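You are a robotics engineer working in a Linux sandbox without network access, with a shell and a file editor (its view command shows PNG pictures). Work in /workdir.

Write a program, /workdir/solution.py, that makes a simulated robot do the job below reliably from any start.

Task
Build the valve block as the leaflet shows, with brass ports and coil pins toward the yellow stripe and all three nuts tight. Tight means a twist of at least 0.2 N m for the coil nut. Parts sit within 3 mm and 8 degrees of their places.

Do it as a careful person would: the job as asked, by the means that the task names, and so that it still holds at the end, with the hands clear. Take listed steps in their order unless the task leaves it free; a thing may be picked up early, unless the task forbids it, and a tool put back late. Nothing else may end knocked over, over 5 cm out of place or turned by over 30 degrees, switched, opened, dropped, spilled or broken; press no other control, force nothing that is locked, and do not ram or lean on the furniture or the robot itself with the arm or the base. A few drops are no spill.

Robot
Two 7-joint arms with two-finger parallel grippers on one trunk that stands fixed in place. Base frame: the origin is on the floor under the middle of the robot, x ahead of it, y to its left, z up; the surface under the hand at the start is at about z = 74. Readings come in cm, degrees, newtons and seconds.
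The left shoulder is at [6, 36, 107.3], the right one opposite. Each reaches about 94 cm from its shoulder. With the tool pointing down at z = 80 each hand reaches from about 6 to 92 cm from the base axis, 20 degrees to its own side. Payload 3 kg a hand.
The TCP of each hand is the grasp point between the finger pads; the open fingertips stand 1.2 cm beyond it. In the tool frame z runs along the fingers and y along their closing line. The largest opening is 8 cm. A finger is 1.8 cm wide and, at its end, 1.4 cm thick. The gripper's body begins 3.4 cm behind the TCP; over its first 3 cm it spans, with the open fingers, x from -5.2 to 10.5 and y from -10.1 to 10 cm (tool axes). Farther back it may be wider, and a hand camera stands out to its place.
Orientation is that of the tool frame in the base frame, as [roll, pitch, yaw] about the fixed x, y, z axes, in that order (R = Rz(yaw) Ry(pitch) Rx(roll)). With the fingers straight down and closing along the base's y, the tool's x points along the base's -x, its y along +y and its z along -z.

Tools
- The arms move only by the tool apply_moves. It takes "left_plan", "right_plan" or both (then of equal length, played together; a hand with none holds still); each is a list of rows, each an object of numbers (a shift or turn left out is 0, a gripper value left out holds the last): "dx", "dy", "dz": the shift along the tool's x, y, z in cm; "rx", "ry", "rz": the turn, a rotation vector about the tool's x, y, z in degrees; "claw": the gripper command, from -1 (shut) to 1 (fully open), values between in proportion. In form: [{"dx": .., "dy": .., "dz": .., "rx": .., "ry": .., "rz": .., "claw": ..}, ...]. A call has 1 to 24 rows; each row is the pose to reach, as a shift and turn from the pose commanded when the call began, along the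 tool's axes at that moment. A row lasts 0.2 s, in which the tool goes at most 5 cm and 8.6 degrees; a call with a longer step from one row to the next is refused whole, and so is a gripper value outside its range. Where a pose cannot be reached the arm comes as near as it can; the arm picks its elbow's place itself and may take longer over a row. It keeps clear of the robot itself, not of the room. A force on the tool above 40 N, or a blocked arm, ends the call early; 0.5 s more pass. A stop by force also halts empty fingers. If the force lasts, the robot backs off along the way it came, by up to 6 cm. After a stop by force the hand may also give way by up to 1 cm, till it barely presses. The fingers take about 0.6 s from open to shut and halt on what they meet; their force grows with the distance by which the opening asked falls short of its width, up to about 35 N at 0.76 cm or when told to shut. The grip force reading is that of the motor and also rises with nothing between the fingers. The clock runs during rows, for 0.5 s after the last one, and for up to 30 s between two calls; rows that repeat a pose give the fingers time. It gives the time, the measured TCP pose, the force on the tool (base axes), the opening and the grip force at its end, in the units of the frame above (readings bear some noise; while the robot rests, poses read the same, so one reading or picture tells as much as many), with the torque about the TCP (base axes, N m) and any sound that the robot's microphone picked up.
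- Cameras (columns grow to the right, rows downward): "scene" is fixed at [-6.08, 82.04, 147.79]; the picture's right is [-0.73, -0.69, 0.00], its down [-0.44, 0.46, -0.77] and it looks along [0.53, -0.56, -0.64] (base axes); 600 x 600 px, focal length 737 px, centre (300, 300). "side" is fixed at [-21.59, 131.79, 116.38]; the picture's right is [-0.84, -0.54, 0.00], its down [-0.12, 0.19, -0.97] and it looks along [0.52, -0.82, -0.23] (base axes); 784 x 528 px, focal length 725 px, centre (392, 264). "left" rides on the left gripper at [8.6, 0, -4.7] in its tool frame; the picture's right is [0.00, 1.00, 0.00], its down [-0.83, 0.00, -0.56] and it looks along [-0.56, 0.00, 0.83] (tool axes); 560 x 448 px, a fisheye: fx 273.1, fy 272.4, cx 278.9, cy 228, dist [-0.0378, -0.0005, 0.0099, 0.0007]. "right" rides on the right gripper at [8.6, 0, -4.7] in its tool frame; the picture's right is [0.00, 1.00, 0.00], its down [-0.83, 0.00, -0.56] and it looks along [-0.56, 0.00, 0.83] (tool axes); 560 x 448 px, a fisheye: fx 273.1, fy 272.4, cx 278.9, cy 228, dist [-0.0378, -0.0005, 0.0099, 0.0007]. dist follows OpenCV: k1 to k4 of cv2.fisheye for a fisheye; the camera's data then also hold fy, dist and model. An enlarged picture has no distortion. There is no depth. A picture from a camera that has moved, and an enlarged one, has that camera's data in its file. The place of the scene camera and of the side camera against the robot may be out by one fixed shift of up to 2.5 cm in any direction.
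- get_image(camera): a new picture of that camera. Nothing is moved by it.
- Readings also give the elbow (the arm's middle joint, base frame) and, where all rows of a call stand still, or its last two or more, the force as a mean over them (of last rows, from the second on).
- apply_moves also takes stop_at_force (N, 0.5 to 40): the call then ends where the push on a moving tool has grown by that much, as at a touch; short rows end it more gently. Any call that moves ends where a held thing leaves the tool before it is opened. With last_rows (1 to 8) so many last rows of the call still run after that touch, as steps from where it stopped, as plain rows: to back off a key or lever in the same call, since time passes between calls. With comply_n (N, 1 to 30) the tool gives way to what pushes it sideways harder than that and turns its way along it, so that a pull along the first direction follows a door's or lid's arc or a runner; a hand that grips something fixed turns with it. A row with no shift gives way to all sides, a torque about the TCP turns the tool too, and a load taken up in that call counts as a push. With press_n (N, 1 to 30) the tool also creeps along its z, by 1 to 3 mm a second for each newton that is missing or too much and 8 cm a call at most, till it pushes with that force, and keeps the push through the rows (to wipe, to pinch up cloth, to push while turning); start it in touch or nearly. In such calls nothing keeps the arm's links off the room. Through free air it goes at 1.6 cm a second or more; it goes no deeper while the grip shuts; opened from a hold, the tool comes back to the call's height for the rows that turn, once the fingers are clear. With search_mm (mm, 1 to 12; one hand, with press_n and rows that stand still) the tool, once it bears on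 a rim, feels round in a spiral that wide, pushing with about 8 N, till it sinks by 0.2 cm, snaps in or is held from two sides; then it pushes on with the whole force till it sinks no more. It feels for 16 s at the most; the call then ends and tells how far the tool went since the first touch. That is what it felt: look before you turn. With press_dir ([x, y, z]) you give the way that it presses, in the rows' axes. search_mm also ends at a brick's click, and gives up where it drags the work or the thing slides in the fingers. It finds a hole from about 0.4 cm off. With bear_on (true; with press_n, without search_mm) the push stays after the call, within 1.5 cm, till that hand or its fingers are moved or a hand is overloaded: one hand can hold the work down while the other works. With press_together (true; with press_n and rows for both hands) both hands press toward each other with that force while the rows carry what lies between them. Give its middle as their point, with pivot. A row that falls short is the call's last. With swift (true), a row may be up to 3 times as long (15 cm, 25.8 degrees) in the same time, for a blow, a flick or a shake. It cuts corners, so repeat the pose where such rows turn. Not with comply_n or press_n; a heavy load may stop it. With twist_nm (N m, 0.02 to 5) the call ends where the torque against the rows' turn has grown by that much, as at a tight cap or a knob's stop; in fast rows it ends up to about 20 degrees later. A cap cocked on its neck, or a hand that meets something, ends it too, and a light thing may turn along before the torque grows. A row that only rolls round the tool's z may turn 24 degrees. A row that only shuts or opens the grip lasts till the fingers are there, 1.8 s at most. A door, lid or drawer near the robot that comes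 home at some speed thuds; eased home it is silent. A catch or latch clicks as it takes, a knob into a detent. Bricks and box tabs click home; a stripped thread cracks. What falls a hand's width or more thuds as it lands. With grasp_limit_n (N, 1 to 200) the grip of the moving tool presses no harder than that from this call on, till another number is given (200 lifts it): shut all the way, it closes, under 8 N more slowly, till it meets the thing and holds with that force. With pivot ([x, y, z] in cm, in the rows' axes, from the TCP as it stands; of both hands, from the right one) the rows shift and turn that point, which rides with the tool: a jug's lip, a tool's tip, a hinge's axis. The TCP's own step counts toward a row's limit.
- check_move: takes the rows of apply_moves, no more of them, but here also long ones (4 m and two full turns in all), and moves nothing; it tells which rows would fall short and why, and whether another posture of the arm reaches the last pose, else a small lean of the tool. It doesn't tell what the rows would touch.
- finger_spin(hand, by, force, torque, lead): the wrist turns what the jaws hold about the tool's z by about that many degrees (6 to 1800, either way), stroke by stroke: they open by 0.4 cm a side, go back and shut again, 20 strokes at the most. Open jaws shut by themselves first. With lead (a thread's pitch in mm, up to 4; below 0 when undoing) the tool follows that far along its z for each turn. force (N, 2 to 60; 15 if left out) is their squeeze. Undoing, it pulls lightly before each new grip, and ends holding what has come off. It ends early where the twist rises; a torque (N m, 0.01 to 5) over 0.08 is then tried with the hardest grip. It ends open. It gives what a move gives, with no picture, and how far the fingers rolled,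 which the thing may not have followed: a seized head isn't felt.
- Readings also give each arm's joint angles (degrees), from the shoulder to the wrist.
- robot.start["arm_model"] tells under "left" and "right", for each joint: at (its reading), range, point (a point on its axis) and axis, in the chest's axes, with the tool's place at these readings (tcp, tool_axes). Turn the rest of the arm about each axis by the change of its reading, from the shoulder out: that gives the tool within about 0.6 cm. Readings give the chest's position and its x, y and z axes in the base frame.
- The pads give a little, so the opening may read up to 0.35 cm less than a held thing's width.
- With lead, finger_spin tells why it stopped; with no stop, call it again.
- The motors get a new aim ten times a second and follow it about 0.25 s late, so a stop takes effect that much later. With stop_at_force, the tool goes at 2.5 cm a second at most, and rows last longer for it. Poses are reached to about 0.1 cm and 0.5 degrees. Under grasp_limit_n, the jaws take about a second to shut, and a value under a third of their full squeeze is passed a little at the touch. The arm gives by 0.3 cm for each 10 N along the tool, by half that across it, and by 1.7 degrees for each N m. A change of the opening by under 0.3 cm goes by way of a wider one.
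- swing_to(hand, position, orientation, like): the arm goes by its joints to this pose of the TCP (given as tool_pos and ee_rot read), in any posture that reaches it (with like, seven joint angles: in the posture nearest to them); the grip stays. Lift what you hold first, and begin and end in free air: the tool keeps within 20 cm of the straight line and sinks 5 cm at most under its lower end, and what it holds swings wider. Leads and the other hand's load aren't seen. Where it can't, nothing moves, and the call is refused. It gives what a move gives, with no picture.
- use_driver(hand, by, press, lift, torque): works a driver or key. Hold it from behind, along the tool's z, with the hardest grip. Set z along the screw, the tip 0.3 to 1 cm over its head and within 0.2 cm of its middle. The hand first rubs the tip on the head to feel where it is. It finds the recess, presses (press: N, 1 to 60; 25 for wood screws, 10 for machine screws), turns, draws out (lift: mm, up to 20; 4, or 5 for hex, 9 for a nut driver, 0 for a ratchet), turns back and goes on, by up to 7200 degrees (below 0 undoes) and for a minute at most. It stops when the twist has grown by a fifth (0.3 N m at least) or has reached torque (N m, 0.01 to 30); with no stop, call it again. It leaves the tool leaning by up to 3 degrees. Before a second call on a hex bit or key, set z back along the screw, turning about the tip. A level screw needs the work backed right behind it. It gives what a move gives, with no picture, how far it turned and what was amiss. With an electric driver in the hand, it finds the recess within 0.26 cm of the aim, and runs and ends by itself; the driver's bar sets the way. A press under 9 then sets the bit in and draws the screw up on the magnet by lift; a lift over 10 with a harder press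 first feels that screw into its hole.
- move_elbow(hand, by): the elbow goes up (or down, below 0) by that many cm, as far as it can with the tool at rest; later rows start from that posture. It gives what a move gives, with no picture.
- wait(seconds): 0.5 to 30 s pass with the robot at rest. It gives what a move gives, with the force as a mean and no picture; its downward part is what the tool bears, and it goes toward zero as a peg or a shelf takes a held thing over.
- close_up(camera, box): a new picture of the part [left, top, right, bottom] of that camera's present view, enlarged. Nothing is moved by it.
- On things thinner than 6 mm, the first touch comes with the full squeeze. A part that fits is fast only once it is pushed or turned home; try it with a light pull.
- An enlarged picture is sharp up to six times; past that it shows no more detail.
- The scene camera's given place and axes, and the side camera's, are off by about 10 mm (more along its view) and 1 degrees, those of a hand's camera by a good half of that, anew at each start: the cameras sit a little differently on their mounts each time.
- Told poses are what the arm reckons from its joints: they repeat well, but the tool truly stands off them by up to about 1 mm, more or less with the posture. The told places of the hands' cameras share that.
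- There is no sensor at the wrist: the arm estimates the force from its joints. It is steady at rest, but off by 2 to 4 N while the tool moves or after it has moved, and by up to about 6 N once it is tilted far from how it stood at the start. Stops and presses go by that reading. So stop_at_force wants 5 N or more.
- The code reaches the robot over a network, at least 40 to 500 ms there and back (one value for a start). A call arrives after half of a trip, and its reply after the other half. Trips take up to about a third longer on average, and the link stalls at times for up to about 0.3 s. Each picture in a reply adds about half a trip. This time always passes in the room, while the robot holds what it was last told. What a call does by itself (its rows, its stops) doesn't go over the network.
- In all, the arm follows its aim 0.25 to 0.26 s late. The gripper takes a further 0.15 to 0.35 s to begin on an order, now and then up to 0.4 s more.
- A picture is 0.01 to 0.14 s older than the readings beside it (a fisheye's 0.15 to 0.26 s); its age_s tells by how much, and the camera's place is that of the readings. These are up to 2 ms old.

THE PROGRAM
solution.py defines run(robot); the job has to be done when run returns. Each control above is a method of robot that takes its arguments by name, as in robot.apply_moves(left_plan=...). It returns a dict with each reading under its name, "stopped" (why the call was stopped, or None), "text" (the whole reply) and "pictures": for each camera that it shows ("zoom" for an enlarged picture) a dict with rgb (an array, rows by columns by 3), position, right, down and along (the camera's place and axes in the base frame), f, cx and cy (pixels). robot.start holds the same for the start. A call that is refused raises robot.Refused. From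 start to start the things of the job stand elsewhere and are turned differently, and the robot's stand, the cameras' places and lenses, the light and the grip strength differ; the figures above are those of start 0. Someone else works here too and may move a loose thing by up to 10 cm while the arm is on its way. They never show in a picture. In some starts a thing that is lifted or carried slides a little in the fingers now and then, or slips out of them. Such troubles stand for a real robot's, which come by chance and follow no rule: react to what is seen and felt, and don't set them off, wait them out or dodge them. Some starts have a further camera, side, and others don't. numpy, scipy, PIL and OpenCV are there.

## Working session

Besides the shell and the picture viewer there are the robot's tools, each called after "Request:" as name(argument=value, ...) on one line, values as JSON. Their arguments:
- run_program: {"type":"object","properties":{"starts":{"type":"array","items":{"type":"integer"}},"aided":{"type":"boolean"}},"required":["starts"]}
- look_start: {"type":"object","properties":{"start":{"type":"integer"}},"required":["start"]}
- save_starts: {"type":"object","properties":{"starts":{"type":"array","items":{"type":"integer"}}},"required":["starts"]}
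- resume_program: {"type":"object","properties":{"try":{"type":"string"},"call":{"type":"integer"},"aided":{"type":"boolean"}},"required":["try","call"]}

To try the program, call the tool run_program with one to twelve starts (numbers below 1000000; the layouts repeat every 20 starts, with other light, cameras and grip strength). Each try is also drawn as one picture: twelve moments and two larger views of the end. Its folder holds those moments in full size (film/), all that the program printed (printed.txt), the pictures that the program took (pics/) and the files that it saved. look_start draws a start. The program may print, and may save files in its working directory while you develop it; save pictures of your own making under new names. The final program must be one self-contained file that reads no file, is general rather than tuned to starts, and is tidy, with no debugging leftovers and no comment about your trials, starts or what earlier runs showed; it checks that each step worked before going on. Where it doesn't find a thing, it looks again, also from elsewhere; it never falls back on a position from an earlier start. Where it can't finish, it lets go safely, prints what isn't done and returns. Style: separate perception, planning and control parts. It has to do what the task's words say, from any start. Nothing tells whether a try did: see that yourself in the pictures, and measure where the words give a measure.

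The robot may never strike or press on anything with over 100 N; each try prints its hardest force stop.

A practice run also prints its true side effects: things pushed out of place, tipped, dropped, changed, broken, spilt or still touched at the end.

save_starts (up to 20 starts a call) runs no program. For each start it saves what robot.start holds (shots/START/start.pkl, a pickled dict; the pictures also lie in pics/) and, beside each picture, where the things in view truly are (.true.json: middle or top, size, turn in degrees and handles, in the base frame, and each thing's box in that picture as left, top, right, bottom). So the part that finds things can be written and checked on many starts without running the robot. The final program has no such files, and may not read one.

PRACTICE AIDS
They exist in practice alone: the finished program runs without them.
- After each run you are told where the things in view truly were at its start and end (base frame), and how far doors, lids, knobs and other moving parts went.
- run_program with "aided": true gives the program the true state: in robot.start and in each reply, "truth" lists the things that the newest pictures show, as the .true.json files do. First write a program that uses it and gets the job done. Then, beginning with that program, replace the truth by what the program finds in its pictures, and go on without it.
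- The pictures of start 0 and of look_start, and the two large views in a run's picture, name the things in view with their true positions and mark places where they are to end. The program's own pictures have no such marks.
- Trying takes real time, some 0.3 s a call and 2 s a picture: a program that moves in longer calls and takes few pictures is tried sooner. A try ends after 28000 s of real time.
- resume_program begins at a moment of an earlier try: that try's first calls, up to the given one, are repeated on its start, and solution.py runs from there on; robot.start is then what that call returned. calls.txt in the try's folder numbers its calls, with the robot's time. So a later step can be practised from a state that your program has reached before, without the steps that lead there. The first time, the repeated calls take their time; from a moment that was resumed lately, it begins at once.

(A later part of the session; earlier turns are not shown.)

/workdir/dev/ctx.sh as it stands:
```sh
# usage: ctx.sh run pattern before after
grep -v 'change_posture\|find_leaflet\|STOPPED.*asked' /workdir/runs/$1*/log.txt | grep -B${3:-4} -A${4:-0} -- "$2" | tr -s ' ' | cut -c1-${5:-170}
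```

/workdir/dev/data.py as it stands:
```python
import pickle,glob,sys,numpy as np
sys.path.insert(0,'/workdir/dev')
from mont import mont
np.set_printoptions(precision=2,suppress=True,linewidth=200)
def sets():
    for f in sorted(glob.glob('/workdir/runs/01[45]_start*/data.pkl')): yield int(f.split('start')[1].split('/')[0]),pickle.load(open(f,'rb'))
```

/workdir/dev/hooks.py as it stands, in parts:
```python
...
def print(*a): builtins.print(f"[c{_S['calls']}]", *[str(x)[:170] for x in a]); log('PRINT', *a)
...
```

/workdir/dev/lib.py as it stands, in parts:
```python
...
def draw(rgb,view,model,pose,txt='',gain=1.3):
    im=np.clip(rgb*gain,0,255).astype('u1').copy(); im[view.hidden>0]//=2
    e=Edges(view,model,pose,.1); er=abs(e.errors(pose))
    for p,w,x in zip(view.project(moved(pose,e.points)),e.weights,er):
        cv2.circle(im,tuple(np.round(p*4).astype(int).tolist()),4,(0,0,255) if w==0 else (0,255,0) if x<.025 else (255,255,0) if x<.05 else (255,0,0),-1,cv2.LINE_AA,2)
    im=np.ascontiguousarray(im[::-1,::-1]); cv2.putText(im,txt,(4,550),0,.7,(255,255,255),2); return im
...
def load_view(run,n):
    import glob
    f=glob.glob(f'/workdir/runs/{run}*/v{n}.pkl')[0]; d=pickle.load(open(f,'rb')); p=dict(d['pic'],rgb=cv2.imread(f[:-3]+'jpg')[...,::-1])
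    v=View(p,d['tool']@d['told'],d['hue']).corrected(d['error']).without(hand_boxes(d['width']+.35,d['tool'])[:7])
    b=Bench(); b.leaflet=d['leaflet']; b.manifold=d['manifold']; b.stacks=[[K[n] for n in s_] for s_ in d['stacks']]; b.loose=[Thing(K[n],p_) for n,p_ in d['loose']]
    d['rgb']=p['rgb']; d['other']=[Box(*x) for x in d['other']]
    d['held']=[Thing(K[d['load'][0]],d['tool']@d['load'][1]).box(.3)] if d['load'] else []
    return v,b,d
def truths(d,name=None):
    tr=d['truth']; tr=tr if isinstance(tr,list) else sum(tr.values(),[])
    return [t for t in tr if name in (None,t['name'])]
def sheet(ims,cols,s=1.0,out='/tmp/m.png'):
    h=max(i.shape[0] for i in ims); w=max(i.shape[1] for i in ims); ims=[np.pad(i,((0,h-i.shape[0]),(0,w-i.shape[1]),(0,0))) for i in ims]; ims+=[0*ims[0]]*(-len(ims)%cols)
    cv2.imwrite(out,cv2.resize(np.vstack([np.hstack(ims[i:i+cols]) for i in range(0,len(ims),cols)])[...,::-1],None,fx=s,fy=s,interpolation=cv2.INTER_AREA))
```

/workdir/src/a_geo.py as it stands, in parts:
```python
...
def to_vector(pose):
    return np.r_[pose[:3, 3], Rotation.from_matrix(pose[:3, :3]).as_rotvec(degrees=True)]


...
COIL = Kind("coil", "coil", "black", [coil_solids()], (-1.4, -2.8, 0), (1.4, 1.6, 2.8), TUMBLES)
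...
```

```bash
cd /workdir; cat src/b_see.py
```

```text
# ======================================================================================
# Perception
# ======================================================================================

# How redness, blueness and lightness change on the way into a solid of that colour.
EDGE_SIGNS = {"green": (-0.6, -0.2, 0), "red": (0.6, 0, 0), "blue": (-0.3, 0.6, 0),
              "yellow": (0.1, -1.0, 0), "metal": (-0.8, 2.0, 0), "black": (0, 0.5, -0.7)}


def ramp(values, zero, one):
    return np.clip((values - zero) / (one - zero), 0, 1)


def tones(rgb):
    """Log redness, blueness and lightness of each pixel."""
    smooth = cv2.GaussianBlur(rgb.astype(np.float32), (0, 0), 0.8) + 8
    red, green, blue = np.log(smooth).transpose(2, 0, 1)
    return np.dstack([red - green, blue - green, np.log(smooth.mean(2))])


def table_tone(rgb):
    """The commonest warm hue of a picture of the table."""
    pixels = tones(rgb).reshape(-1, 3)
    pixels = pixels[pixels[:, 0] - pixels[:, 1] > 0.08]
    hue = np.median(pixels[:, :2], 0)
    for _ in range(5):
        hue = np.median(pixels[norm(pixels[:, :2] - hue, axis=1) < 0.06, :2], 0)
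    return hue


def patches(mask):
    """The patches of a mask without its specks: the number of each pixel's patch, their areas and their centres."""
    cleaned = cv2.morphologyEx(mask.astype(np.uint8), cv2.MORPH_OPEN, None)
    _, labels, stats, centres = cv2.connectedComponentsWithStats(cleaned)
    return labels - 1, stats[1:, cv2.CC_STAT_AREA], centres[1:]


def largest_patch(mask):
    labels, areas, _ = patches(mask)
    if not areas.size:
        raise Failure("the table is out of sight")
    return labels == areas.argmax()


def camera_pose(picture):
    pose = shift(*picture["position"])
    pose[:3, :3] = Rotation.from_matrix(np.c_[picture["right"], picture["down"], picture["along"]]).as_matrix()
    return pose


class View:
    """A picture, with the pose of its camera and its tones told from the table's."""

    def __init__(self, picture, mount, table_hue):
        self.pose, self.mount = camera_pose(picture), mount
        self.focal = np.array([picture["f"], picture.get("fy", picture["f"])])
        self.centre = np.array([picture["cx"], picture["cy"]])
        self.distortion = picture["dist"] if picture.get("model") == "fisheye" else None
        self.tones = tones(picture["rgb"])
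        self.tones[..., :2] -= table_hue
        table = norm(self.tones[..., :2], axis=2) < 0.06
        self.tones[..., 2] -= np.median(self.tones[table if table.mean() > 0.02 else ..., 2])
        self.hidden = np.zeros(table.shape, np.uint8)

    @property
    def eye(self):
        return self.pose[:3, 3]

    def corrected(self, mount_error):
        view = copy.copy(self)
        view.mount = self.mount @ mount_error
        view.pose = view.mount @ inv(self.mount) @ self.pose
        return view

    def bent(self, angle):
        return angle * np.polyval([*self.distortion[::-1], 1], angle ** 2)

    def project(self, points):
        local = (np.asarray(points) - self.eye) @ self.pose[:3, :3]
        across, depth = local[..., :2], local[..., 2:]
        if self.distortion is None:
            return across / np.maximum(depth, 0.5) * self.focal + self.centre
        radius = norm(across, axis=-1, keepdims=True) + 1e-9
        return across / radius * self.bent(np.arctan2(radius, depth)) * self.focal + self.centre

    def rays(self, pixels):
        across = (np.asarray(pixels) - self.centre) / self.focal
        if self.distortion is not None:
            angles, radius = np.linspace(0, 1.5, 300), norm(across, axis=-1, keepdims=True) + 1e-9
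            across = across / radius * np.tan(np.interp(radius, self.bent(angles), angles))
        return np.insert(across, 2, 1, axis=-1) @ self.pose[:3, :3].T

    def on_level(self, pixel, height):
        """The point at that height which a pixel shows."""
        ray = self.rays(pixel)
        return self.eye + ray * (height - self.eye[2]) / min(ray[2], -1e-3)

    def pixels_per_cm(self, point):
        return self.focal[0] / norm(point - self.eye)

    def without(self, boxes, before=None):
        """This view, leaving out what the boxes cover, or only what they cover in front of a point."""
        farthest = np.inf if before is None else moved(inv(self.pose), before)[2]
        height, width = self.hidden.shape
        rays = self.rays(np.dstack(np.meshgrid(np.arange(0.5, width, 2), np.arange(0.5, height, 2))))
        covered = np.zeros(rays.shape[:2], np.uint8)
        for item in boxes:
            eye, half = moved(inv(item.pose), self.eye), item.half + item.radius + 0.1
            local = np.moveaxis(rays @ item.pose[:3, :3], -1, 0) + 1e-12
            middle, spread = -eye[:, None, None] / local, half[:, None, None] / abs(local)
            covered |= np.maximum((middle - spread).max(0), 0) < np.minimum((middle + spread).min(0), farthest)
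        view = copy.copy(self)
        view.hidden = self.hidden | cv2.resize(covered, (width, height), interpolation=cv2.INTER_NEAREST)
        return view

    def table_outline(self):
        return cv2.convexHull(cv2.findNonZero(largest_patch(self.likeness("table") > 0.5).astype(np.uint8)))

    def likeness(self, colour):
        """From 0 to 1, how well each pixel has that colour."""
        red, blue, light = self.tones.transpose(2, 0, 1)
        if colour == "hole":
            return 1 - self.likeness("green")
        if colour == "metal":
            return 0.5 + 0.3 * self.likeness("grey")
        if colour == "ink":
            return ramp(light, 0.0, -0.3)
        if colour == "table":
            return ramp(np.hypot(red, blue), 0.1, 0.04) * ramp(light, -1.5, -1.1)
        if colour == "green":
            return ramp(red, -0.2, -0.45) * ramp(blue, 0.2, 0.05)
        if colour == "blue":
            return ramp(blue, 0.3, 0.5) * ramp(red, -0.2, -0.4)
        if colour == "red":
            return ramp(red, 0.3, 0.6) * ramp(blue, -0.3, -0.1)
        if colour in ("yellow", "brass"):
            return ramp(blue, -0.1, -0.28) * ramp(red, -0.3, -0.15) * ramp(red, 0.7, 0.5)
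        plain = ramp(blue, 0.02, 0.08) * ramp(blue, 0.5, 0.35) * ramp(abs(red + 0.05), 0.35, 0.2)
        if colour == "black":
            very_dark = ramp(light, -0.9, -1.3) * ramp(np.hypot(red, blue - 0.1), 0.4, 0.25)
            return np.maximum(plain * ramp(light, -0.1, -0.5), very_dark)
        return plain * ramp(light, -1.0, -0.5)


def sample(image, pixels, outside=0):
    pixels = np.asarray(pixels, np.float32)
    values = cv2.remap(image, pixels.reshape(len(pixels), -1, 2), None, cv2.INTER_LINEAR, borderValue=outside)
    return values.reshape(pixels.shape[:-1] + image.shape[2:])


def outlines(view, model, pose):
    """The shapes of a model, hindmost first, each with its outline in pixels and in the model.

    A model is a list of groups of convex solids: a base, then stacks that stand on it in a row along x.
    """
    eye = moved(inv(pose), view.eye)
    for group in [model[0], *sorted(model[1:], key=lambda group: -abs(round(middle_of([group])[0], 1) - eye[0]))]:
        for solid in sorted(group, key=lambda solid: -norm(solid.points.mean(0) - eye)):
            for shape in [solid, *(mark for mark in solid.marks if mark.normal @ (eye - mark.points[0]) > 0.5)]:
                pixels = view.project(moved(pose, shape.points))
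                hull = cv2.convexHull(pixels.astype(np.float32), returnPoints=False).ravel()
                yield shape, pixels[hull], shape.points[hull]


def fill(image, polygon, value):
    cv2.fillConvexPoly(image, np.round(polygon * 8).astype(np.int32), value, shift=3)


def edge_directions(image):
    """Two layers that agree between two pictures where both have an edge running the same way."""
    image = cv2.GaussianBlur(image.astype(np.float32), (0, 0), 0.7)
    dx, dy = (np.atleast_3d(cv2.Sobel(image, -1, 1 - k, k)) / 4 for k in (0, 1))
    energy = (dx ** 2 + dy ** 2).sum(2) + 1e-9
    weight = ramp(np.sqrt(energy), 0.04, 0.16) / energy
    return [(dx ** 2 - dy ** 2).sum(2) * weight, 2 * (dx * dy).sum(2) * weight]


Match = namedtuple("Match", "score quality pose")


def match_model(view, model, poses, radius, colour=None, detail=9.0):
    """Slides the model's picture at each pose by up to `radius` to where its colours and edges agree best.

    The score is the area explained, and the quality its share of what could be explained.
    More of `colour` right round the model counts against it.
    """
    middle = middle_of(model)
    scale = view.pixels_per_cm(moved(poses[0], middle))
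    shrink = max(1, round(scale / detail))
    reach, border, rim = int(radius * scale / shrink) + 1, 250, int(0.7 * scale / shrink) + 2
    names = sorted({shape.colour for group in model for solid in group for shape in (solid, *solid.marks)} - {None})

    def reduced(image):
        return cv2.resize(image.astype(np.float32), None, fx=1 / shrink, fy=1 / shrink, interpolation=cv2.INTER_AREA)

    shown = cv2.erode(reduced(view.hidden == 0), None)
    votes = [reduced(2 * view.likeness(name) - 1) for name in names] + edge_directions(reduced(view.tones * (2, 2, 1)))
    votes = [np.pad(vote * shown, border) for vote in votes + ([reduced(view.likeness(colour))] if colour else [])]
    matches = [Match(0.0, 0.0, poses[0])]
    for pose in poses:
        shapes = [(shape, (pixels + 0.5) / shrink - 0.5 + border) for shape, pixels, _ in outlines(view, model, pose)]
        every = np.concatenate([pixels for _, pixels in shapes])
        low, high = every.min(0).astype(int) - rim, every.max(0).astype(int) + rim + 2
        if low.min() < reach or (high + reach > votes[0].shape[::-1]).any():
            continue
        labels = np.zeros((high - low)[::-1], np.uint8)
        for shape, pixels in shapes:
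            fill(labels, pixels - low, (names + [None]).index(shape.colour) + 1)
        masks = [labels == index + 1 for index in range(len(names) + 1)]
        templates = masks[:-1] + [1.5 * layer for layer in edge_directions(0.2 * np.dstack(masks))]
        most = sum(mask.sum() for mask in masks[:-1]) + np.hypot(*templates[-2:]).sum()
        distance = cv2.distanceTransform((labels == 0).astype(np.uint8), cv2.DIST_L2, 3)
        templates.append(-0.5 * ((distance > 1) & (distance <= rim)))
        window = np.s_[low[1] - reach:high[1] + reach, low[0] - reach:high[0] + reach]
        scores = sum(cv2.matchTemplate(vote[window], template.astype(np.float32), cv2.TM_CCORR)
                     for vote, template in zip(votes, templates))
        _, best, _, where = cv2.minMaxLoc(scores)
        centre = moved(pose, middle)
        target = view.on_level(view.project(centre) + (np.array(where) - reach) * shrink, centre[2])
        matches.append(Match(best * (shrink / scale) ** 2, best / most, shift(*(target - centre)) @ pose))
    return max(matches, key=lambda match: match.score)


def locate(view, model, pose, radius, spin, depth=0.0, **options):
    """The best match within a radius of a pose, turned by up to `spin` and nearer or farther by up to `depth`."""
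    middle, steps = middle_of(model), int(np.ceil(spin / 12))
    for _ in range(2):
        ray = view.eye - moved(pose, middle)
        poses = [shift(*ray / norm(ray) * nearer) @ pose @ shift(*middle) @ turn("z", yaw) @ shift(*-middle)
                 for yaw in sorted(np.linspace(-spin, spin, 2 * steps + 1), key=abs)
                 for nearer in sorted(set(np.linspace(-depth, depth, 5)), key=abs)]
        match = match_model(view, model, poses, radius, **options)
        pose, radius, depth = match.pose, max(0.5, radius / 3), depth * 0.4
        spin, steps = 0.6 * spin / max(steps, 1), min(steps, 2)
    return match


def search(view, kind, height):
    """A match for each patch in a view that has the colour and about the size of that kind of thing."""
    _, areas, centres = patches((view.likeness(kind.colour) > 0.5) & (view.hidden == 0))
    footprint, table = np.prod((kind.high - kind.low)[:2]), view.table_outline()
    for area, centre in zip(areas, centres):
        point = view.on_level(centre, height + kind.middle[2])
        on_table = within_work_area(point) and cv2.pointPolygonTest(table, centre, False) > 0
        if on_table and 0.15 < area / view.pixels_per_cm(point) ** 2 / footprint < 3.5:
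            yield locate(view, kind.model, shift(*(point - kind.middle)), 0.5 * np.sqrt(footprint),
                         0 if kind.is_round else 180, colour=kind.colour)


def within_work_area(point):
    return 15 < point[0] < 105 and -60 < point[1] < 80


def table_map(views):
    """A grid of points a cm apart at the table's height, and which of them show the bare table."""
    grid = np.dstack(np.broadcast_arrays(*np.meshgrid(np.arange(15.0, 90), np.arange(-60.0, 65)), TABLE))
    bare = np.max([sample(np.float32(view.likeness("table") * (view.hidden == 0)), view.project(grid))
                   for view in views], 0) > 0.5
    return grid, largest_patch(bare)


def leaflet_spots():
    """Points that show paper, print and bare table, in the frame of the leaflet's lower edge."""
    def on_sheet(*lines):
        points = np.concatenate([np.linspace(start, end, count) for start, end, count in lines])
        return moved(turn("x", -LEAFLET_LEAN), np.insert(points, 1, 0, axis=1))

    return {"grey": on_sheet(((-20, 1.6), (20, 1.6), 16), ((-20.5, 3), (-20.5, 12), 4), ((20.5, 3), (20.5, 12), 4),
                             ((4, 6), (4, 12), 3), ((7, 11), (18, 11), 4), ((7, 3.3), (18, 3.3), 4)),
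            "ink": on_sheet(((-8, 6), (1, 3.5), 6), ((-6.5, 9.5), (1, 8), 3), ((7, 5.8), (17, 5.8), 5),
                            ((7, 8.3), (17, 8.3), 5)),
            "table": np.r_[np.linspace((-22, -1.5, 0), (22, -1.5, 0), 16), corners((-23, -0.5, 0), (23, 1, 0))]}


def find_leaflet(views):
    """The leaflet's pose, from a coarse and a fine search over all the views."""
    centre, span, step = np.array([78.0, 10.0, -90.0]), np.array([26.0, 40.0, 28.0]), np.array([1.3, 2.0, 4.0])
    for _ in range(2):
        axes = [np.arange(c - s, c + s + d / 2, d) for c, s, d in zip(centre, span, step)]
        grid = np.stack(np.meshgrid(*axes), -1).reshape(-1, 3)
        turns = Rotation.from_euler("z", grid[:, 2:], degrees=True).as_matrix()
        votes = np.zeros((len(grid), 2))
        for colour, spots in leaflet_spots().items():
            points = np.einsum("nij,kj->nki", turns, spots) + (grid * (1, 1, 0) + TABLE * UP)[:, None]
            for view in views:
                image = np.dstack([2 * view.likeness(colour) - 1, np.ones_like(view.hidden)])
                image[view.hidden > 0] = 0
                votes += sample(image.astype(np.float32), view.project(points)).sum(1)
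        best = votes[:, 0].argmax()
        centre, span, step = grid[best], step, step / 4
    score, shown = votes[best]
    if score < 0.5 * max(shown, 80):
        raise Failure("the leaflet was not found")
    return shift(*centre[:2], TABLE) @ turn("z", centre[2])
< truncated lines 297-398 >
...osed(values))


def calibrate(sightings, model, pose):
    """The error of a camera's mount that lets all its views of one thing agree, and that thing's fit.

    Each sighting is a view with the pose at which the thing seems to be in it.
    """
    play = np.r_[np.ones(6), 3, 3, 0.05, 20, np.tile([0.05, 0.05, 0.05, 0.07, 0.07, 0.07], len(sightings))]
    values = np.zeros(len(play))

    def thing(values):
        x, y, z, yaw = (values * play)[6:10]
        return pose @ shift(x, y, z) @ turn("z", yaw)

    def as_seen(values):
        mount_error, arm_errors = (values * play)[:6], (values * play)[10:].reshape(-1, 6)
        return [view.mount @ inv(view.mount @ to_pose(mount_error + arm_error)) @ thing(values)
                for (view, _), arm_error in zip(sightings, arm_errors)]

    def residuals(values, edges, tolerance):
        misses = [each.residuals(guess, tolerance) for each, guess in zip(edges, as_seen(values))]
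        return np.concatenate([0.1 / tolerance * values, *misses])

    seen = [guess for _, guess in sightings]
    for reach, tolerance in ((0.08, 3.0), (0.08, 0.3), (0.1, 0.04), (0.08, 0.025)):
        edges = [Edges(view, model, guess, reach) for (view, _), guess in zip(sightings, seen)]
        values = least_squares(residuals, values, args=(edges, tolerance), xtol=1e-4, ftol=1e-5).x
        if tolerance < 1:
            seen = as_seen(values)
    return to_pose(values[:6]), Fit(min(each.agreement(guess) for each, guess in zip(edges, seen)), thing(values))


class HandCamera:
    """The camera on a gripper. Its views leave out the hand."""

    def __init__(self, robot, arm):
        self.robot, self.arm = robot, arm
        picture = robot.start["pictures"][arm.side]
        self.told_mount = inv(arm.pose) @ camera_pose(picture)
        self.error = np.eye(4)
        self.table_hue = table_tone(picture["rgb"])
        self.lens = View(picture, camera_pose(picture), self.table_hue)

    @property
    def mount(self):
        return self.told_mount @ self.error

    def view(self, picture):
        view = View(picture, self.arm.pose @ self.told_mount, self.table_hue).corrected(self.error)
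        return view.without(hand_boxes(self.arm.width + 0.35, self.arm.pose)[:7])

    def wide(self):
        return self.view(self.robot.get_image(camera=self.arm.side)["pictures"][self.arm.side])

    def zoom(self, point, radius):
        local = moved(inv(self.arm.pose @ self.mount), point)
        size = np.array(self.lens.hidden.shape[::-1])
        half = min(self.lens.focal[0] * np.arctan(radius / norm(local)), size.min() / 2)
        centre = np.clip(self.lens.project(moved(self.lens.pose, local)), half, size - half)
        frame = np.r_[centre - half, centre + half].astype(int).tolist()
        return self.view(self.robot.close_up(camera=self.arm.side, box=frame)["pictures"]["zoom"])


class Thing:
    def __init__(self, kind, pose, quality=1.0):
        self.kind, self.pose, self.quality = kind, pose, quality

    @property
    def middle(self):
        return moved(self.pose, self.kind.middle)

    @property
    def leans(self):
        return self.pose[2, 2] < 0.999

    def lies_like(self, other):
        return self.kind is other.kind and near(self.pose, other.pose, 1.6, 20 if other.leans else 8) and (
            other.leans or not self.leans)

    def box(self, margin=0.0):
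        return box(self.kind.low - margin, self.kind.high + margin, self.pose)


class Bench:
    """What is known of the table and the things on it."""

    def __init__(self, columns=()):
        self.columns = list(columns)
        self.leaflet = self.manifold = None
        self.stacks = [[] for _ in STATIONS]
        self.loose, self.walls, self.rest = [], [], []
        self.felt, self.not_found = [], []
        self.bare_spots = np.zeros((0, 3))

    def post(self, station, height=0.0):
        return self.manifold @ station_pose(station, height)

    def seat(self, station, kind):
        return self.post(station, SEAT[kind.layer])

    def leaflet_boxes(self):
        if self.leaflet is None:
            return []
        boxes = [box((-21, 0, 0), (21, 1, 29.7), self.leaflet @ turn("x", -LEAFLET_LEAN))]
        boxes += [box((-21, height * np.tan(np.radians(LEAFLET_LEAN)), 0), (21, 19.3, height), self.leaflet)
                  for height in (5, 10, 16)]
        return [item._replace(radius=1.0) for item in boxes]

    def block_boxes(self):
        if self.manifold is None:
            return []
        boxes = [box((-8.5, -3.2, 0), (8.5, 3.2, BLOCK_TOP), self.manifold),
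                 box((-9.4, -0.9, 0), (10.6, 0.9, 2.3), self.manifold)]
        for station, stack in enumerate(self.stacks):
            boxes.append(box((-0.4, -0.4, 0), (0.4, 0.4, POST_TOP - 0.15), self.post(station))._replace(radius=0.15))
            boxes += [box(solid.points.min(0), solid.points.max(0), self.seat(station, kind))
                      for kind in stack for solid in kind.model[0]]
        return boxes

    def fixed_boxes(self):
        return self.leaflet_boxes() + self.walls + self.columns

    def obstacles(self, but=None):
        loose = [thing.box() for thing in self.loose if thing is not but]
        return self.fixed_boxes() + self.block_boxes() + self.rest + self.felt + loose

    def find_fixtures(self, views):
        """Finds the leaflet and the manifold in views of the whole table."""
        self.leaflet, model, matches = find_leaflet(views), block_model(self.stacks), []
        for view in (view.without(self.leaflet_boxes()) for view in views):
            if any(self.stacks):
                matches.append(locate(view, model, locate(view, model, self.manifold, 12, 48, detail=4).pose, 2, 8))
            else:
                matches += search(view, MANIFOLD, TABLE)
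        best = max(matches, key=lambda match: match.quality, default=None)
        if not best or best.quality < 0.4:
            raise Failure("the manifold was not found")
        self.manifold = best.pose

    def find_parts(self, views, held=()):
        """Finds the parts that are neither fitted nor held, and bare places on the table."""
        grid, bare = table_map(views)
        remembered = [Thing(thing.kind, thing.pose, min(thing.quality, 0.45)) for thing in self.loose
                      if not bare[norm((grid - thing.middle)[..., :2], axis=2) < 1.2].any()]
        self.loose, known = [], self.leaflet_boxes() + [item._replace(radius=0.3) for item in self.block_boxes()]
        elsewhere = sum(self.stacks, list(held))
        for kind in (PLATE, *BODIES, COIL, NUT):
            wanted = (1 if kind in BODIES else len(STATIONS)) - elsewhere.count(kind)
            if wanted:
                views = [view.without(known + (self.rest if kind is COIL else [])) for view in views]
                found = self.candidates(views, kind, remembered)[:wanted]
                self.loose += found
                known = [thing.box(0.2) for thing in found]
                if kind is PLATE and not self.rest:
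                    self.rest = rest_under(found)
        for thing in self.loose:
            bare |= norm(grid - thing.middle, axis=2) < norm(thing.box().half) + 1
        depth = cv2.distanceTransform(np.pad(bare, 1).astype(np.uint8), cv2.DIST_L2, 5)[1:-1, 1:-1]
        self.bare_spots = grid[::3, ::3][depth[::3, ::3] > 7]

    def candidates(self, views, kind, remembered):
        """What may be parts of a kind, the likeliest first. Those that a close look did not bear out count less."""
        things = [Thing(kind, match.pose, match.quality) for view in views
                  for match in search(view, kind, resting_heights(kind)[0])]
        things += [thing for thing in remembered if thing.kind.upright is kind]
        for thing in things:
            thing.quality -= 0.1 * sum(other.kind.upright is kind and norm(other.middle - thing.middle) < 2.4
                                       for other in self.not_found)
        found = []
        for thing in sorted(things, key=lambda thing: -thing.quality):
            if thing.quality > 0.33 and all(norm(thing.middle - other.middle) > 2.4 for other in found):
                found.append(thing)
        return found

    def find_walls(self, views):
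        """Places the wall and its pillar, which stand by the table's near right corner."""
        grid, bare = table_map(views)
        right = grid[np.argmax(bare.sum(1) > 20), 0, 1]
        front = grid[0, np.argmax(bare[grid[:, 0, 1] < right + 40].sum(0) > 15), 0]
        corner = shift(front, right, TABLE)
        self.walls = [box((3, -40, 0), (80, -11.5, 90), corner), box((6, -40, 0), (16, -7.7, 90), corner)]

    def sight_manifold(self, view):
        """Measures the manifold's pose from close by."""
        model = block_model(self.stacks)
        match = locate(view, model, level(self.manifold), 2.0, 6)
        fit = fit_edges(view, model, match.pose)
        if fit.agreement + match.quality < 0.8:
            raise Failure("the manifold is not where it was")
        self.manifold = fit.pose

    def sight_part(self, view, thing):
        """Measures from close by how a loose part lies."""
        kind, view = thing.kind.upright, view.without(self.block_boxes(), before=thing.middle + UP)
        best = sight_lying(view, kind.faces, thing.middle)
        if best.merit and best.agreement < 0.78 and kind.layer in ("plate", "body"):
            best = sight_leaning(view, best)
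        if best.agreement < 0.55:
            self.not_found.append(thing)
            raise Failure(f"the {kind.name} is not where it was")
        thing.kind, thing.pose = best.kind, best.pose

    def sight_on_post(self, view, kind, station):
        """The pose of a part on a station's post, told from its seat, or None if there is none."""
        seat = self.seat(station, kind)
        heights = np.arange(0, POST_TOP - SEAT[kind.layer] + 0.1, 0.2)
        match = match_model(view, kind.model, [seat @ shift(z=height) @ turn("z", yaw) for height in heights
                                               for yaw in (0, -7, 7, -15, 15, -25, 25)], 0.0)
        if match.quality < 0.3:
            return None
        top = match.pose[2, 3] + kind.high[2] - TABLE
        if top < POST_TOP:
            view = view.without([box((-0.6, -0.6, top), (0.6, 0.6, POST_TOP), self.post(station))])
        start = shift(*(seat - match.pose)[:2, 3]) @ match.pose
        fit = fit_edges(view, kind.model, start, (0.03, 0.03, 1, 0, 0, 20))
        return inv(seat) @ fit.pose if fit.agreement > 0.4 else None


def rest_under(plates):
    """The boxes of the seal plates' rest, if the plates lie in a row as they do on it."""
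    for first, middle, last in itertools.permutations([plate.middle for plate in plates], 3):
        if norm((first + last) / 2 - middle) < 1.2 and norm(last - first) < 14:
            pose = shift(*middle[:2], TABLE) @ turn("z", heading(last - first))
            pedestals = [box((x - 0.8, -1.8, 0), (x + 0.8, 1.8, REST_HEIGHT), pose) for x in (-6.2, 0, 6.2)]
            return pedestals + [box((-8.5, -2, 0), (8.5, 2, REST_FLOOR - 0.2), pose)]
    return []


def resting_heights(kind):
    return (TABLE + REST_HEIGHT, TABLE + REST_FLOOR, TABLE) if kind is PLATE else (TABLE,)


Sighting = namedtuple("Sighting", "merit agreement kind pose")


def judged(view, kind, pose, play=LYING):
    """A part fitted to the picture from about that pose. Its merit grows with the edges and the area explained."""
    fit = fit_edges(view, kind.model, pose, play)
    area = match_model(view, kind.model, [fit.pose], 0, kind.colour, detail=20).score
    return Sighting(fit.agreement + 3 * np.log(max(area, 1.0)), fit.agreement, kind, fit.pose)


def sight_lying(view, faces, point):
    """The likeliest way in which a part that shows at about that point lies flat on one of these faces."""
    sightings = [Sighting(0.0, 0.0, faces[0], shift(*(point - faces[0].middle)))]
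    for kind in faces:
        yaws, spin = ((0,), 0) if kind.is_round else ((0, 90, 180, 270), 42)
        for height, yaw in itertools.product(resting_heights(kind), yaws):
            guess = level(shift(*point) @ turn("z", yaw) @ shift(*-kind.middle), height)
            match = locate(view, kind.model, guess, 2.5, spin, colour=kind.colour)
            if match.quality > 0.35:
                sightings.append(judged(view, kind, match.pose))
    return max(sightings, key=lambda sighting: sighting.merit)


def sight_leaning(view, flat):
    """How a part leans on something, where that explains the picture better than its lying flat."""
    kind, pose = flat.kind, flat.pose
    for step in (16, 6):
        poses = [pose @ shift(*kind.middle) @ to_pose((0, 0, 0, *angles)) @ shift(*-kind.middle)
                 for angles in itertools.product((0, -step, step), (0, -step, step), (0, -step / 2, step / 2))]
        pose = match_model(view, kind.model, poses, 0.8, kind.colour).pose
        _, quality, pose = locate(view, kind.model, pose, 0.5, 0, depth=1.0, colour=kind.colour)
    leaning = judged(view, kind, pose, (1, 1, 1, 20, 20, 20))
    better = quality > 0.5 and leaning.merit > flat.merit and leaning.agreement > flat.agreement + 0.08
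    return leaning if better and Thing(kind, leaning.pose).leans else flat


def sight_bare_manifold(view, pose):
    """Where the manifold, which may lie either way round, seems to be to a camera that is not calibrated."""
    match = max((locate(view, MANIFOLD.model, pose @ turn("z", yaw), 3.5, 4, depth=2, detail=7) for yaw in (0, 180)),
                key=lambda match: match.score)
    return fit_edges(view, MANIFOLD.model, match.pose, (2, 2, 2, 2, 2, 20))


def sight_in_hand(view, kind, hand, pose):
    """The pose in the hand's frame of a part that is held between the pads, at about that pose."""
    tilted = [hand @ turn("y", tilt) @ pose for tilt in (0, -6, 6, -14, 14)]
    fit = fit_edges(view, kind.model, match_model(view, kind.model, tilted, 1.0).pose, (0.6, 0.2, 0.6, 0, 6, 0), hand)
    if fit.agreement < 0.5:
        raise Failure(f"the {kind.name} does not lie in the hand as it should")
    return inv(hand) @ fit.pose


def slid_in_hand(pose, first_seen, now_seen, eye):
    """A held part's pose after the slide between two sightings from that eye, all in the hand's frame.

    Across the pads the camera tells the place outright. Along its line of sight it judges poorly, so a small
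    level slide is put down to that.
    """
    slide = now_seen @ inv(first_seen)
    level_axis, sight = np.cross((0, 1, 0), pose[:3, 2]), 0.5 * UP - eye
    illusion = sight / (sight @ level_axis) * np.clip(slide[:3, 3] @ level_axis, -0.6, 0.6)
    pose = shift(*-illusion) @ slide @ pose
    pose[1, 3] = now_seen[1, 3]
    return pose


def is_seated(kind, place):
    """Whether a part that shows at that pose from its seat is down on it, or a nut well on its thread."""
    return place is not None and place[2, 3] < 0.4 and (kind is NUT or abs(heading(place[:3, 0])) < 6)
```

```bash
cd /workdir; cat dev/lib.py; sh dev/ctx.sh 027_start74 'not where it was' 40 0 | grep -v fit_edges | cut -c1-220 | tail -12; echo; sh dev/ctx.sh 027_start76 'does not lie' 14 0 | cut -c1-220|tail -16; echo;  sh dev/ctx.sh 027_start83 'did not meet' 24 8 220 | grep -v fit_edges
```

```text
from data import *
import time
for f in ('a_geo','b_see','c_kin'): exec(open(f'/workdir/src/{f}.py').read())
def true_pose(t):
    off={'seal plate':(0,1,0),'valve body':(0,1.4,0),'solenoid coil':(0,.6,0),'valve manifold':(-.6,0,0)}.get(t['name'],(0,0,0))
    return shift(*t['centre'][:2],t['foot_top_z'][0])@turn('z',t['yaw'])@shift(*off)
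def campose(p):
    T=shift(*p['position']); T[:3,:3]=Rotation.from_matrix(np.c_[p['right'],p['down'],p['along']]).as_matrix(); return T
def draw(rgb,view,model,pose,txt='',gain=1.3):
    im=np.clip(rgb*gain,0,255).astype('u1').copy(); im[view.hidden>0]//=2
    e=Edges(view,model,pose,.1); er=abs(e.errors(pose))
    for p,w,x in zip(view.project(moved(pose,e.points)),e.weights,er):
        cv2.circle(im,tuple(np.round(p*4).astype(int).tolist()),4,(0,0,255) if w==0 else (0,255,0) if x<.025 else (255,255,0) if x<.05 else (255,0,0),-1,cv2.LINE_AA,2)
    im=np.ascontiguousarray(im[::-1,::-1]); cv2.putText(im,txt,(4,550),0,.7,(255,255,255),2); return im
exec(open('/workdir/src/d_plan.py').read())
K={k.name:k for k in (PLATE,*BODIES,COIL,NUT)}
np.set_printoptions(precision=2,suppress=True,linewidth=200)
def load_view(run,n):
    import glob
    f=glob.glob(f'/workdir/runs/{run}*/v{n}.pkl')[0]; d=pickle.load(open(f,'rb')); p=dict(d['pic'],rgb=cv2.imread(f[:-3]+'jpg')[...,::-1])
    v=View(p,d['tool']@d['told'],d['hue']).corrected(d['error']).without(hand_boxes(d['width']+.35,d['tool'])[:7])
    b=Bench(); b.leaflet=d['leaflet']; b.manifold=d['manifold']; b.stacks=[[K[n] for n in s_] for s_ in d['stacks']]; b.loose=[Thing(K[n],p_) for n,p_ in d['loose']]
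    d['rgb']=p['rgb']; d['other']=[Box(*x) for x in d['other']]
    d['held']=[Thing(K[d['load'][0]],d['tool']@d['load'][1]).box(.3)] if d['load'] else []
    return v,b,d
def truths(d,name=None):
    tr=d['truth']; tr=tr if isinstance(tr,list) else sum(tr.values(),[])
    return [t for t in tr if name in (None,t['name'])]
def sheet(ims,cols,s=1.0,out='/tmp/m.png'):
    h=max(i.shape[0] for i in ims); w=max(i.shape[1] for i in ims); ims=[np.pad(i,((0,h-i.shape[0]),(0,w-i.shape[1]),(0,0))) for i in ims]; ims+=[0*ims[0]]*(-len(ims)%cols)
    cv2.imwrite(out,cv2.resize(np.vstack([np.hstack(ims[i:i+cols]) for i in range(0,len(ims),cols)])[...,::-1],None,fx=s,fy=s,interpolation=cv2.INTER_AREA))
[498s c233 p64] lower left [ 55.58 19.2 85.56 -111.06 141.48 0.17] -> 0.00 at [55.64 19.2 85.53] -103.8 F [0.9 0.3 0.3] T -0.12 w 2.77 g 36.2
[500s c234 p64] lower left [ 55.58 19.2 84.51 -111.06 141.48 0.17] 0.20 -> 0.00 at [55.57 19.19 84.59] -103.8 F [0. 1. 0.1] T 0.1 w 2.77 g 35.8
[506s c236 p64] lower left [ 55.58 19.2 81.6 -111.06 141.48 0.17] 0.30 -> 0.00 at [55.55 19.15 81.65] -103.8 F [ 2.2 -2.5 1. ] T -0.03 w 2.77 g 35.8
[509s c239 p65] sight_on_post coil 1 -> [-0.01 -0.01 0.02 0. 0. -0.01] 
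[509s c239 p65] fit coil 1 -> None 
[509s c239 p65] transfer coil 2 -> (coil@[72.51 3.22 74. 0. 0. 27.6 ], (3.89, left, 270, 0, -30, 0, 5.60), [ 51. 9. 76.2 -86.72 157.74 0. ]) 
[514s c241 p66] sight_lying -> 9.30 0.96 coil [73.22 4. 73.99 0. 0. 21.87] 
[514s c241 p66] sight_part -> None coil@[73.22 4. 73.99 0. 0. 21.87] mid [73.22 4. 75.39] TRUE solenoid coil [76.1, 7.6, 75.4] yaw 28.0 tilt 0
[514s c241 p66] transfer coil 2 -> (coil@[73.22 4. 73.99 0. 0. 21.87], (5.35, left, 270, -12, -30, 0, 5.60), [ 51. 9. 76.2 -73.93 152.01 7.77]) 
[521s c243 p67] sight_lying -> 0.00 0.00 coil [73.22 4. 73.99 0. 0. 0. ] 
[521s c243 p67] sight_part RAISED Failure('the coil is not where it was')
[521s c243 p67] PRINT Station 3: the coil is not where it was.

[538s c223 p57] fit_edges -> agree 0.38 [ 58.16 -7.54 74. 0. 0. 117.21] 
[538s c223 p57] fit_edges -> agree 0.73 [ 57.83 -7.33 73.98 -0. -0. -154.27] 
[538s c223 p57] fit_edges -> agree 0.69 [ 57.83 -7.33 73.98 -0. -0. -154.15] 
[538s c223 p57] fit_edges -> agree 0.76 [ 57.83 -7.33 73.98 -0. -0. -154.3 ] 
[538s c223 p57] fit_edges -> agree 0.38 [ 57.69 -7.43 74. 0. 0. -65.22] 
[538s c223 p57] fit_edges -> agree 0.58 [57.98 -7.63 73.99 0. 0. 26.75] 
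[538s c223 p57] fit_edges -> agree 0.59 [ 57.95 -7.81 74. 0. 0. 115.06] 
[538s c223 p57] fit_edges -> agree 0.34 [ 57.95 -7.63 73.99 -0. -0. -156.14] 
[538s c223 p57] fit_edges -> agree 0.59 [ 58.09 -7.75 74. 0. 0. -64.12] 
[538s c223 p57] sight_lying -> 9.20 1.00 coil [ 57.89 -7.47 73.98 -0. -0. -154.35] 
[538s c223 p57] sight_part -> None coil@[ 57.89 -7.47 73.98 -0. -0. -154.35] mid [57.89 -7.47 75.38] TRUE solenoid coil [57.6, -6.9, 75.4] yaw -155.0 tilt 0
[547s c225 p57] lower right [ 57.89 -7.47 76.18 -152.36 95.84 0. ] -> 0.00 at [57.9 -7.43 76.19] -64.5 F [-1. 3. 0.7] T -0.06 w 4.37 g 0.0
[548s c226 p57] take coil@[ 57.89 -7.47 73.98 -0. -0. -154.35] (0.78, right, 270, 0, 0, 0, 4.40) -> None 
[548s c227 p58] fit_edges -> agree 0.46 [ 57.71 -7.06 73.76 -2.16 8.92 -154.28] 
[548s c227 p58] sight_in_hand RAISED Failure('the coil does not lie in the hand as it should')
[548s c227 p58] PRINT Station 3: the coil does not lie in the hand as it should.

[850s c362 p87] roll left 58.00 -> None at [64.18 22.04 83.9 ] -168.3 F [-0.1 0.2 1.2] T -0.13 w 2.52 g 28.3
[852s c363 p87] roll left -58.00 -> None at [64.26 22.08 83.88] -109.3 F [-0.5 0.9 0.5] T -0.18 w 3.61 g 0.0
[853s c365 p88] sight_on_post nut 0 -> [-0.02 0.01 0.16 0. 0. 2.2 ] 
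[853s c365 p88] fit nut 0 -> None 
[853s c365 p88] transfer nut 1 -> (nut@[ 72.42 -25.79 74. 0. 0. 0. ], (0.26, right, 60, 0, 0, 0, 4.40), None) 
[866s c371 p89] sight_lying -> 6.51 1.00 nut [ 72.68 -25.83 74. 0. 0. 4.42] 
[866s c371 p89] sight_part -> None nut@[ 72.68 -25.83 74. 0. 0. 4.42] mid [ 72.68 -25.83 74.92] TRUE coil nut [72.8, -25.8, 74.7] yaw 19.0 tilt 0
[870s c373 p89] lower right [ 72.68 -25.83 75.5 -95.94 152.3 0. ] -> 0.00 at [ 72.65 -25.85 75.42] -115.9 F [-0.4 0.4 0.3] T 0.2 w 4.43 g 0.0
[872s c374 p89] take nut@[ 72.68 -25.83 74. 0. 0. 4.42] (0.26, right, 60, 0, 0, 0, 4.40) -> None 
[872s c375 p90] sight_in_hand -> [ -0.16 0.01 1.55 89.48 -154.99 -0.93] 
[886s c383 p92] sight_in_hand -> [ -0.22 -0.03 1.53 89.57 -155.14 -0.77] 
[891s c385 p92] lower right [ 58.75 21.2 84.78 -148.03 -102.21 -0.26] -> 0.00 at [58.75 21.27 84.71] 69.6 F [-0.9 0.1 -0.2] T 0.11 w 2.48 g 28.5
[894s c386 p92] lower right [ 58.75 21.2 83.88 -148.03 -102.21 -0.26] 0.06 -> 0.00 at [58.77 21.3 84.4 ] 69.1 F [-0.9 1.1 5.6] T 0.05 w 2.48 g 28.0
[894s c386 p92] PRINT Station 2: the nut did not meet the tip of its post.
[931s c411 p98] find_fixtures -> None [ 58.36 21.19 73.98 -0. -0. -170.75]
[931s c411 p98] find_parts -> None (nut@[ 55.95 -19.18 74. 0. 0. 0. ])
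[949s c414 p98] lower right [ 47.98 -8.97 75.4 -1.39 -179.79 -0. ] 0.30 -> 0.70 at [48.04 -9.03 76.1 ] 179.1 F [-0.8 -0.1 -0.4] T 0.27 w 2.46 g 28.6
[953s c416 p98] set_down right [ 47.98 -8.97 75.4 -1.39 -179.79 -0. ] -> None 
[953s c416 p98] recover -> None 
[960s c419 p99] sight_on_post nut 1 -> None 
[960s c419 p99] transfer nut 1 -> (nut@[ 55.95 -19.18 74. 0. 0. 0. ], (0.47, right, 30, 0, 0, 0, 4.40), None) 
```

```bash
cd /workdir; grep '^386 ' runs/027_start83/full.txt | cut -c1-900; echo; grep '^414 ' runs/027_start83/full.txt | cut -c1-700; echo; for r in runs/026_* runs/027_*; do grep -h 'lower.* 0.06 ->' $r/log.txt | tr -s ' ' | sed 's/.*\] 0.06//' | cut -c1-70; done | awk '{print $2}' | sort -n | tr '\n' ' '; grep '^386 \|^385 ' runs/027_start83/calls.txt | cut -c1-400
```

```text
386 apply_moves {'right_plan': (14, {'dx': -0.0501, 'dy': 0.0166, 'dz': 0.828, 'rx': -0.0011, 'ry': -0.068, 'rz': 0.2453}), 'stop_at_force': 7.0} clock: 894.1 | left_tool_pos: [38.16, 62.22, 107.84] | left_ee_rot: [-179.9, -11.8, 179.7] | left_ft_force: [-0.2, -0.1, 0.0] | left_wrist_torque: [0.23, 0.04, -0.17] | left_width: 3.61 | left_finger_force: 0.1 | left_joint angles: [-35.1, -17.6, -1.0, 134.9, -7.5, 72.4, -33.5] | left_elbow: [4.5, 35.1, 139.9] | right_tool_pos: [58.77, 21.3, 84.4] | right_ee_rot: [179.8, -0.2, 69.1] | right_ft_force: [-0.9, 1.1, 5.6] | right_wrist_torque: [0.08, -0.39, 0.05] | right_width: 2.48 | right_finger_force: 28.0 | right_joint angles: [46.4, 59.3, 1.6, 59.5, -1.7, 61.0, -201.0] | right_elbow: [27.51, -13.12, 116.29] | right joints allow a turn about the tool's z of: [340.0, -10.0]

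414 apply_moves {'right_plan': (11, {'dx': -0.0171, 'dy': -0.0306, 'dz': 3.0513, 'rx': 0.14, 'ry': -0.068, 'rz': -0.0087}), 'stop_at_force': 7.0} clock: 948.9 | left_tool_pos: [37.97, 61.99, 108.02] | left_ee_rot: [179.9, -12.0, -179.8] | left_ft_force: [-0.2, 0.2, 1.3] | left_wrist_torque: [0.03, -0.07, -0.22] | left_width: 0.0 | left_finger_force: 22.2 | left_joint angles: [-24.7, -18.4, -10.5, 135.1, -10.5, 73.3, -30.3] | left_elbow: [3.31, 36.4, 139.79] | right_tool_pos: [48.04, -9.03, 76.1] | right_ee_rot: [-179.7, -0.2, 179.1] | right_ft_force: [-0.8, -0.1, -0.4] | right_wrist_torque: [0.21, -0.14, 0.27] | right_width: 2.46 | right_finger_force: 28.6 | right_joint angles: [34.1, 28.3, 

0.00 0.37 0.40 0.40 0.41 0.42 0.43 0.44 0.45 0.45 0.46 0.46 0.46 0.47 0.47 0.47 0.48 0.48 0.49 0.49 0.50 0.50 0.50 0.50 0.50 0.50 0.51 0.51 0.51 0.52 0.52 0.53 0.53 0.55 0.56 0.57 0.58 0.61 0.67 0.67 0.71 385 890.6 s apply_moves
386 894.1 s apply_moves
```

```bash
cd /workdir/dev; cat > t_a.py <<'E'
from lib import *
ims=[]
for n in (57,58):
    v,b,d=load_view('027_start76',n); ims.append(d['rgb'][::-1,::-1]); print(d['width'], d['load'] and to_vector(d['load'][1]), [ (t['centre'],t['yaw'],t['tilt']) for t in truths(d,'solenoid coil')])
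v,b,d=load_view('027_start76',58)
ims.append(draw(d['rgb'],v,COIL.model,d['tool']@d['load'][1],'expected'))
sheet(ims,3,.8)
E
python3 t_a.py
```

```text
4.37 None [([42.5, 14.6, 80.8], -57.0, 0), ([45.5, 10.0, 80.8], -57.0, 0), ([57.6, -6.9, 75.4], -155.0, 0)]
2.78 [   0.05    0.      2.22 -127.28 -127.28    0.  ] [([42.5, 14.6, 80.8], -57.0, 0), ([45.5, 10.0, 80.8], -57.0, 0), ([57.6, -6.9, 75.4], -154.0, 0)]
```

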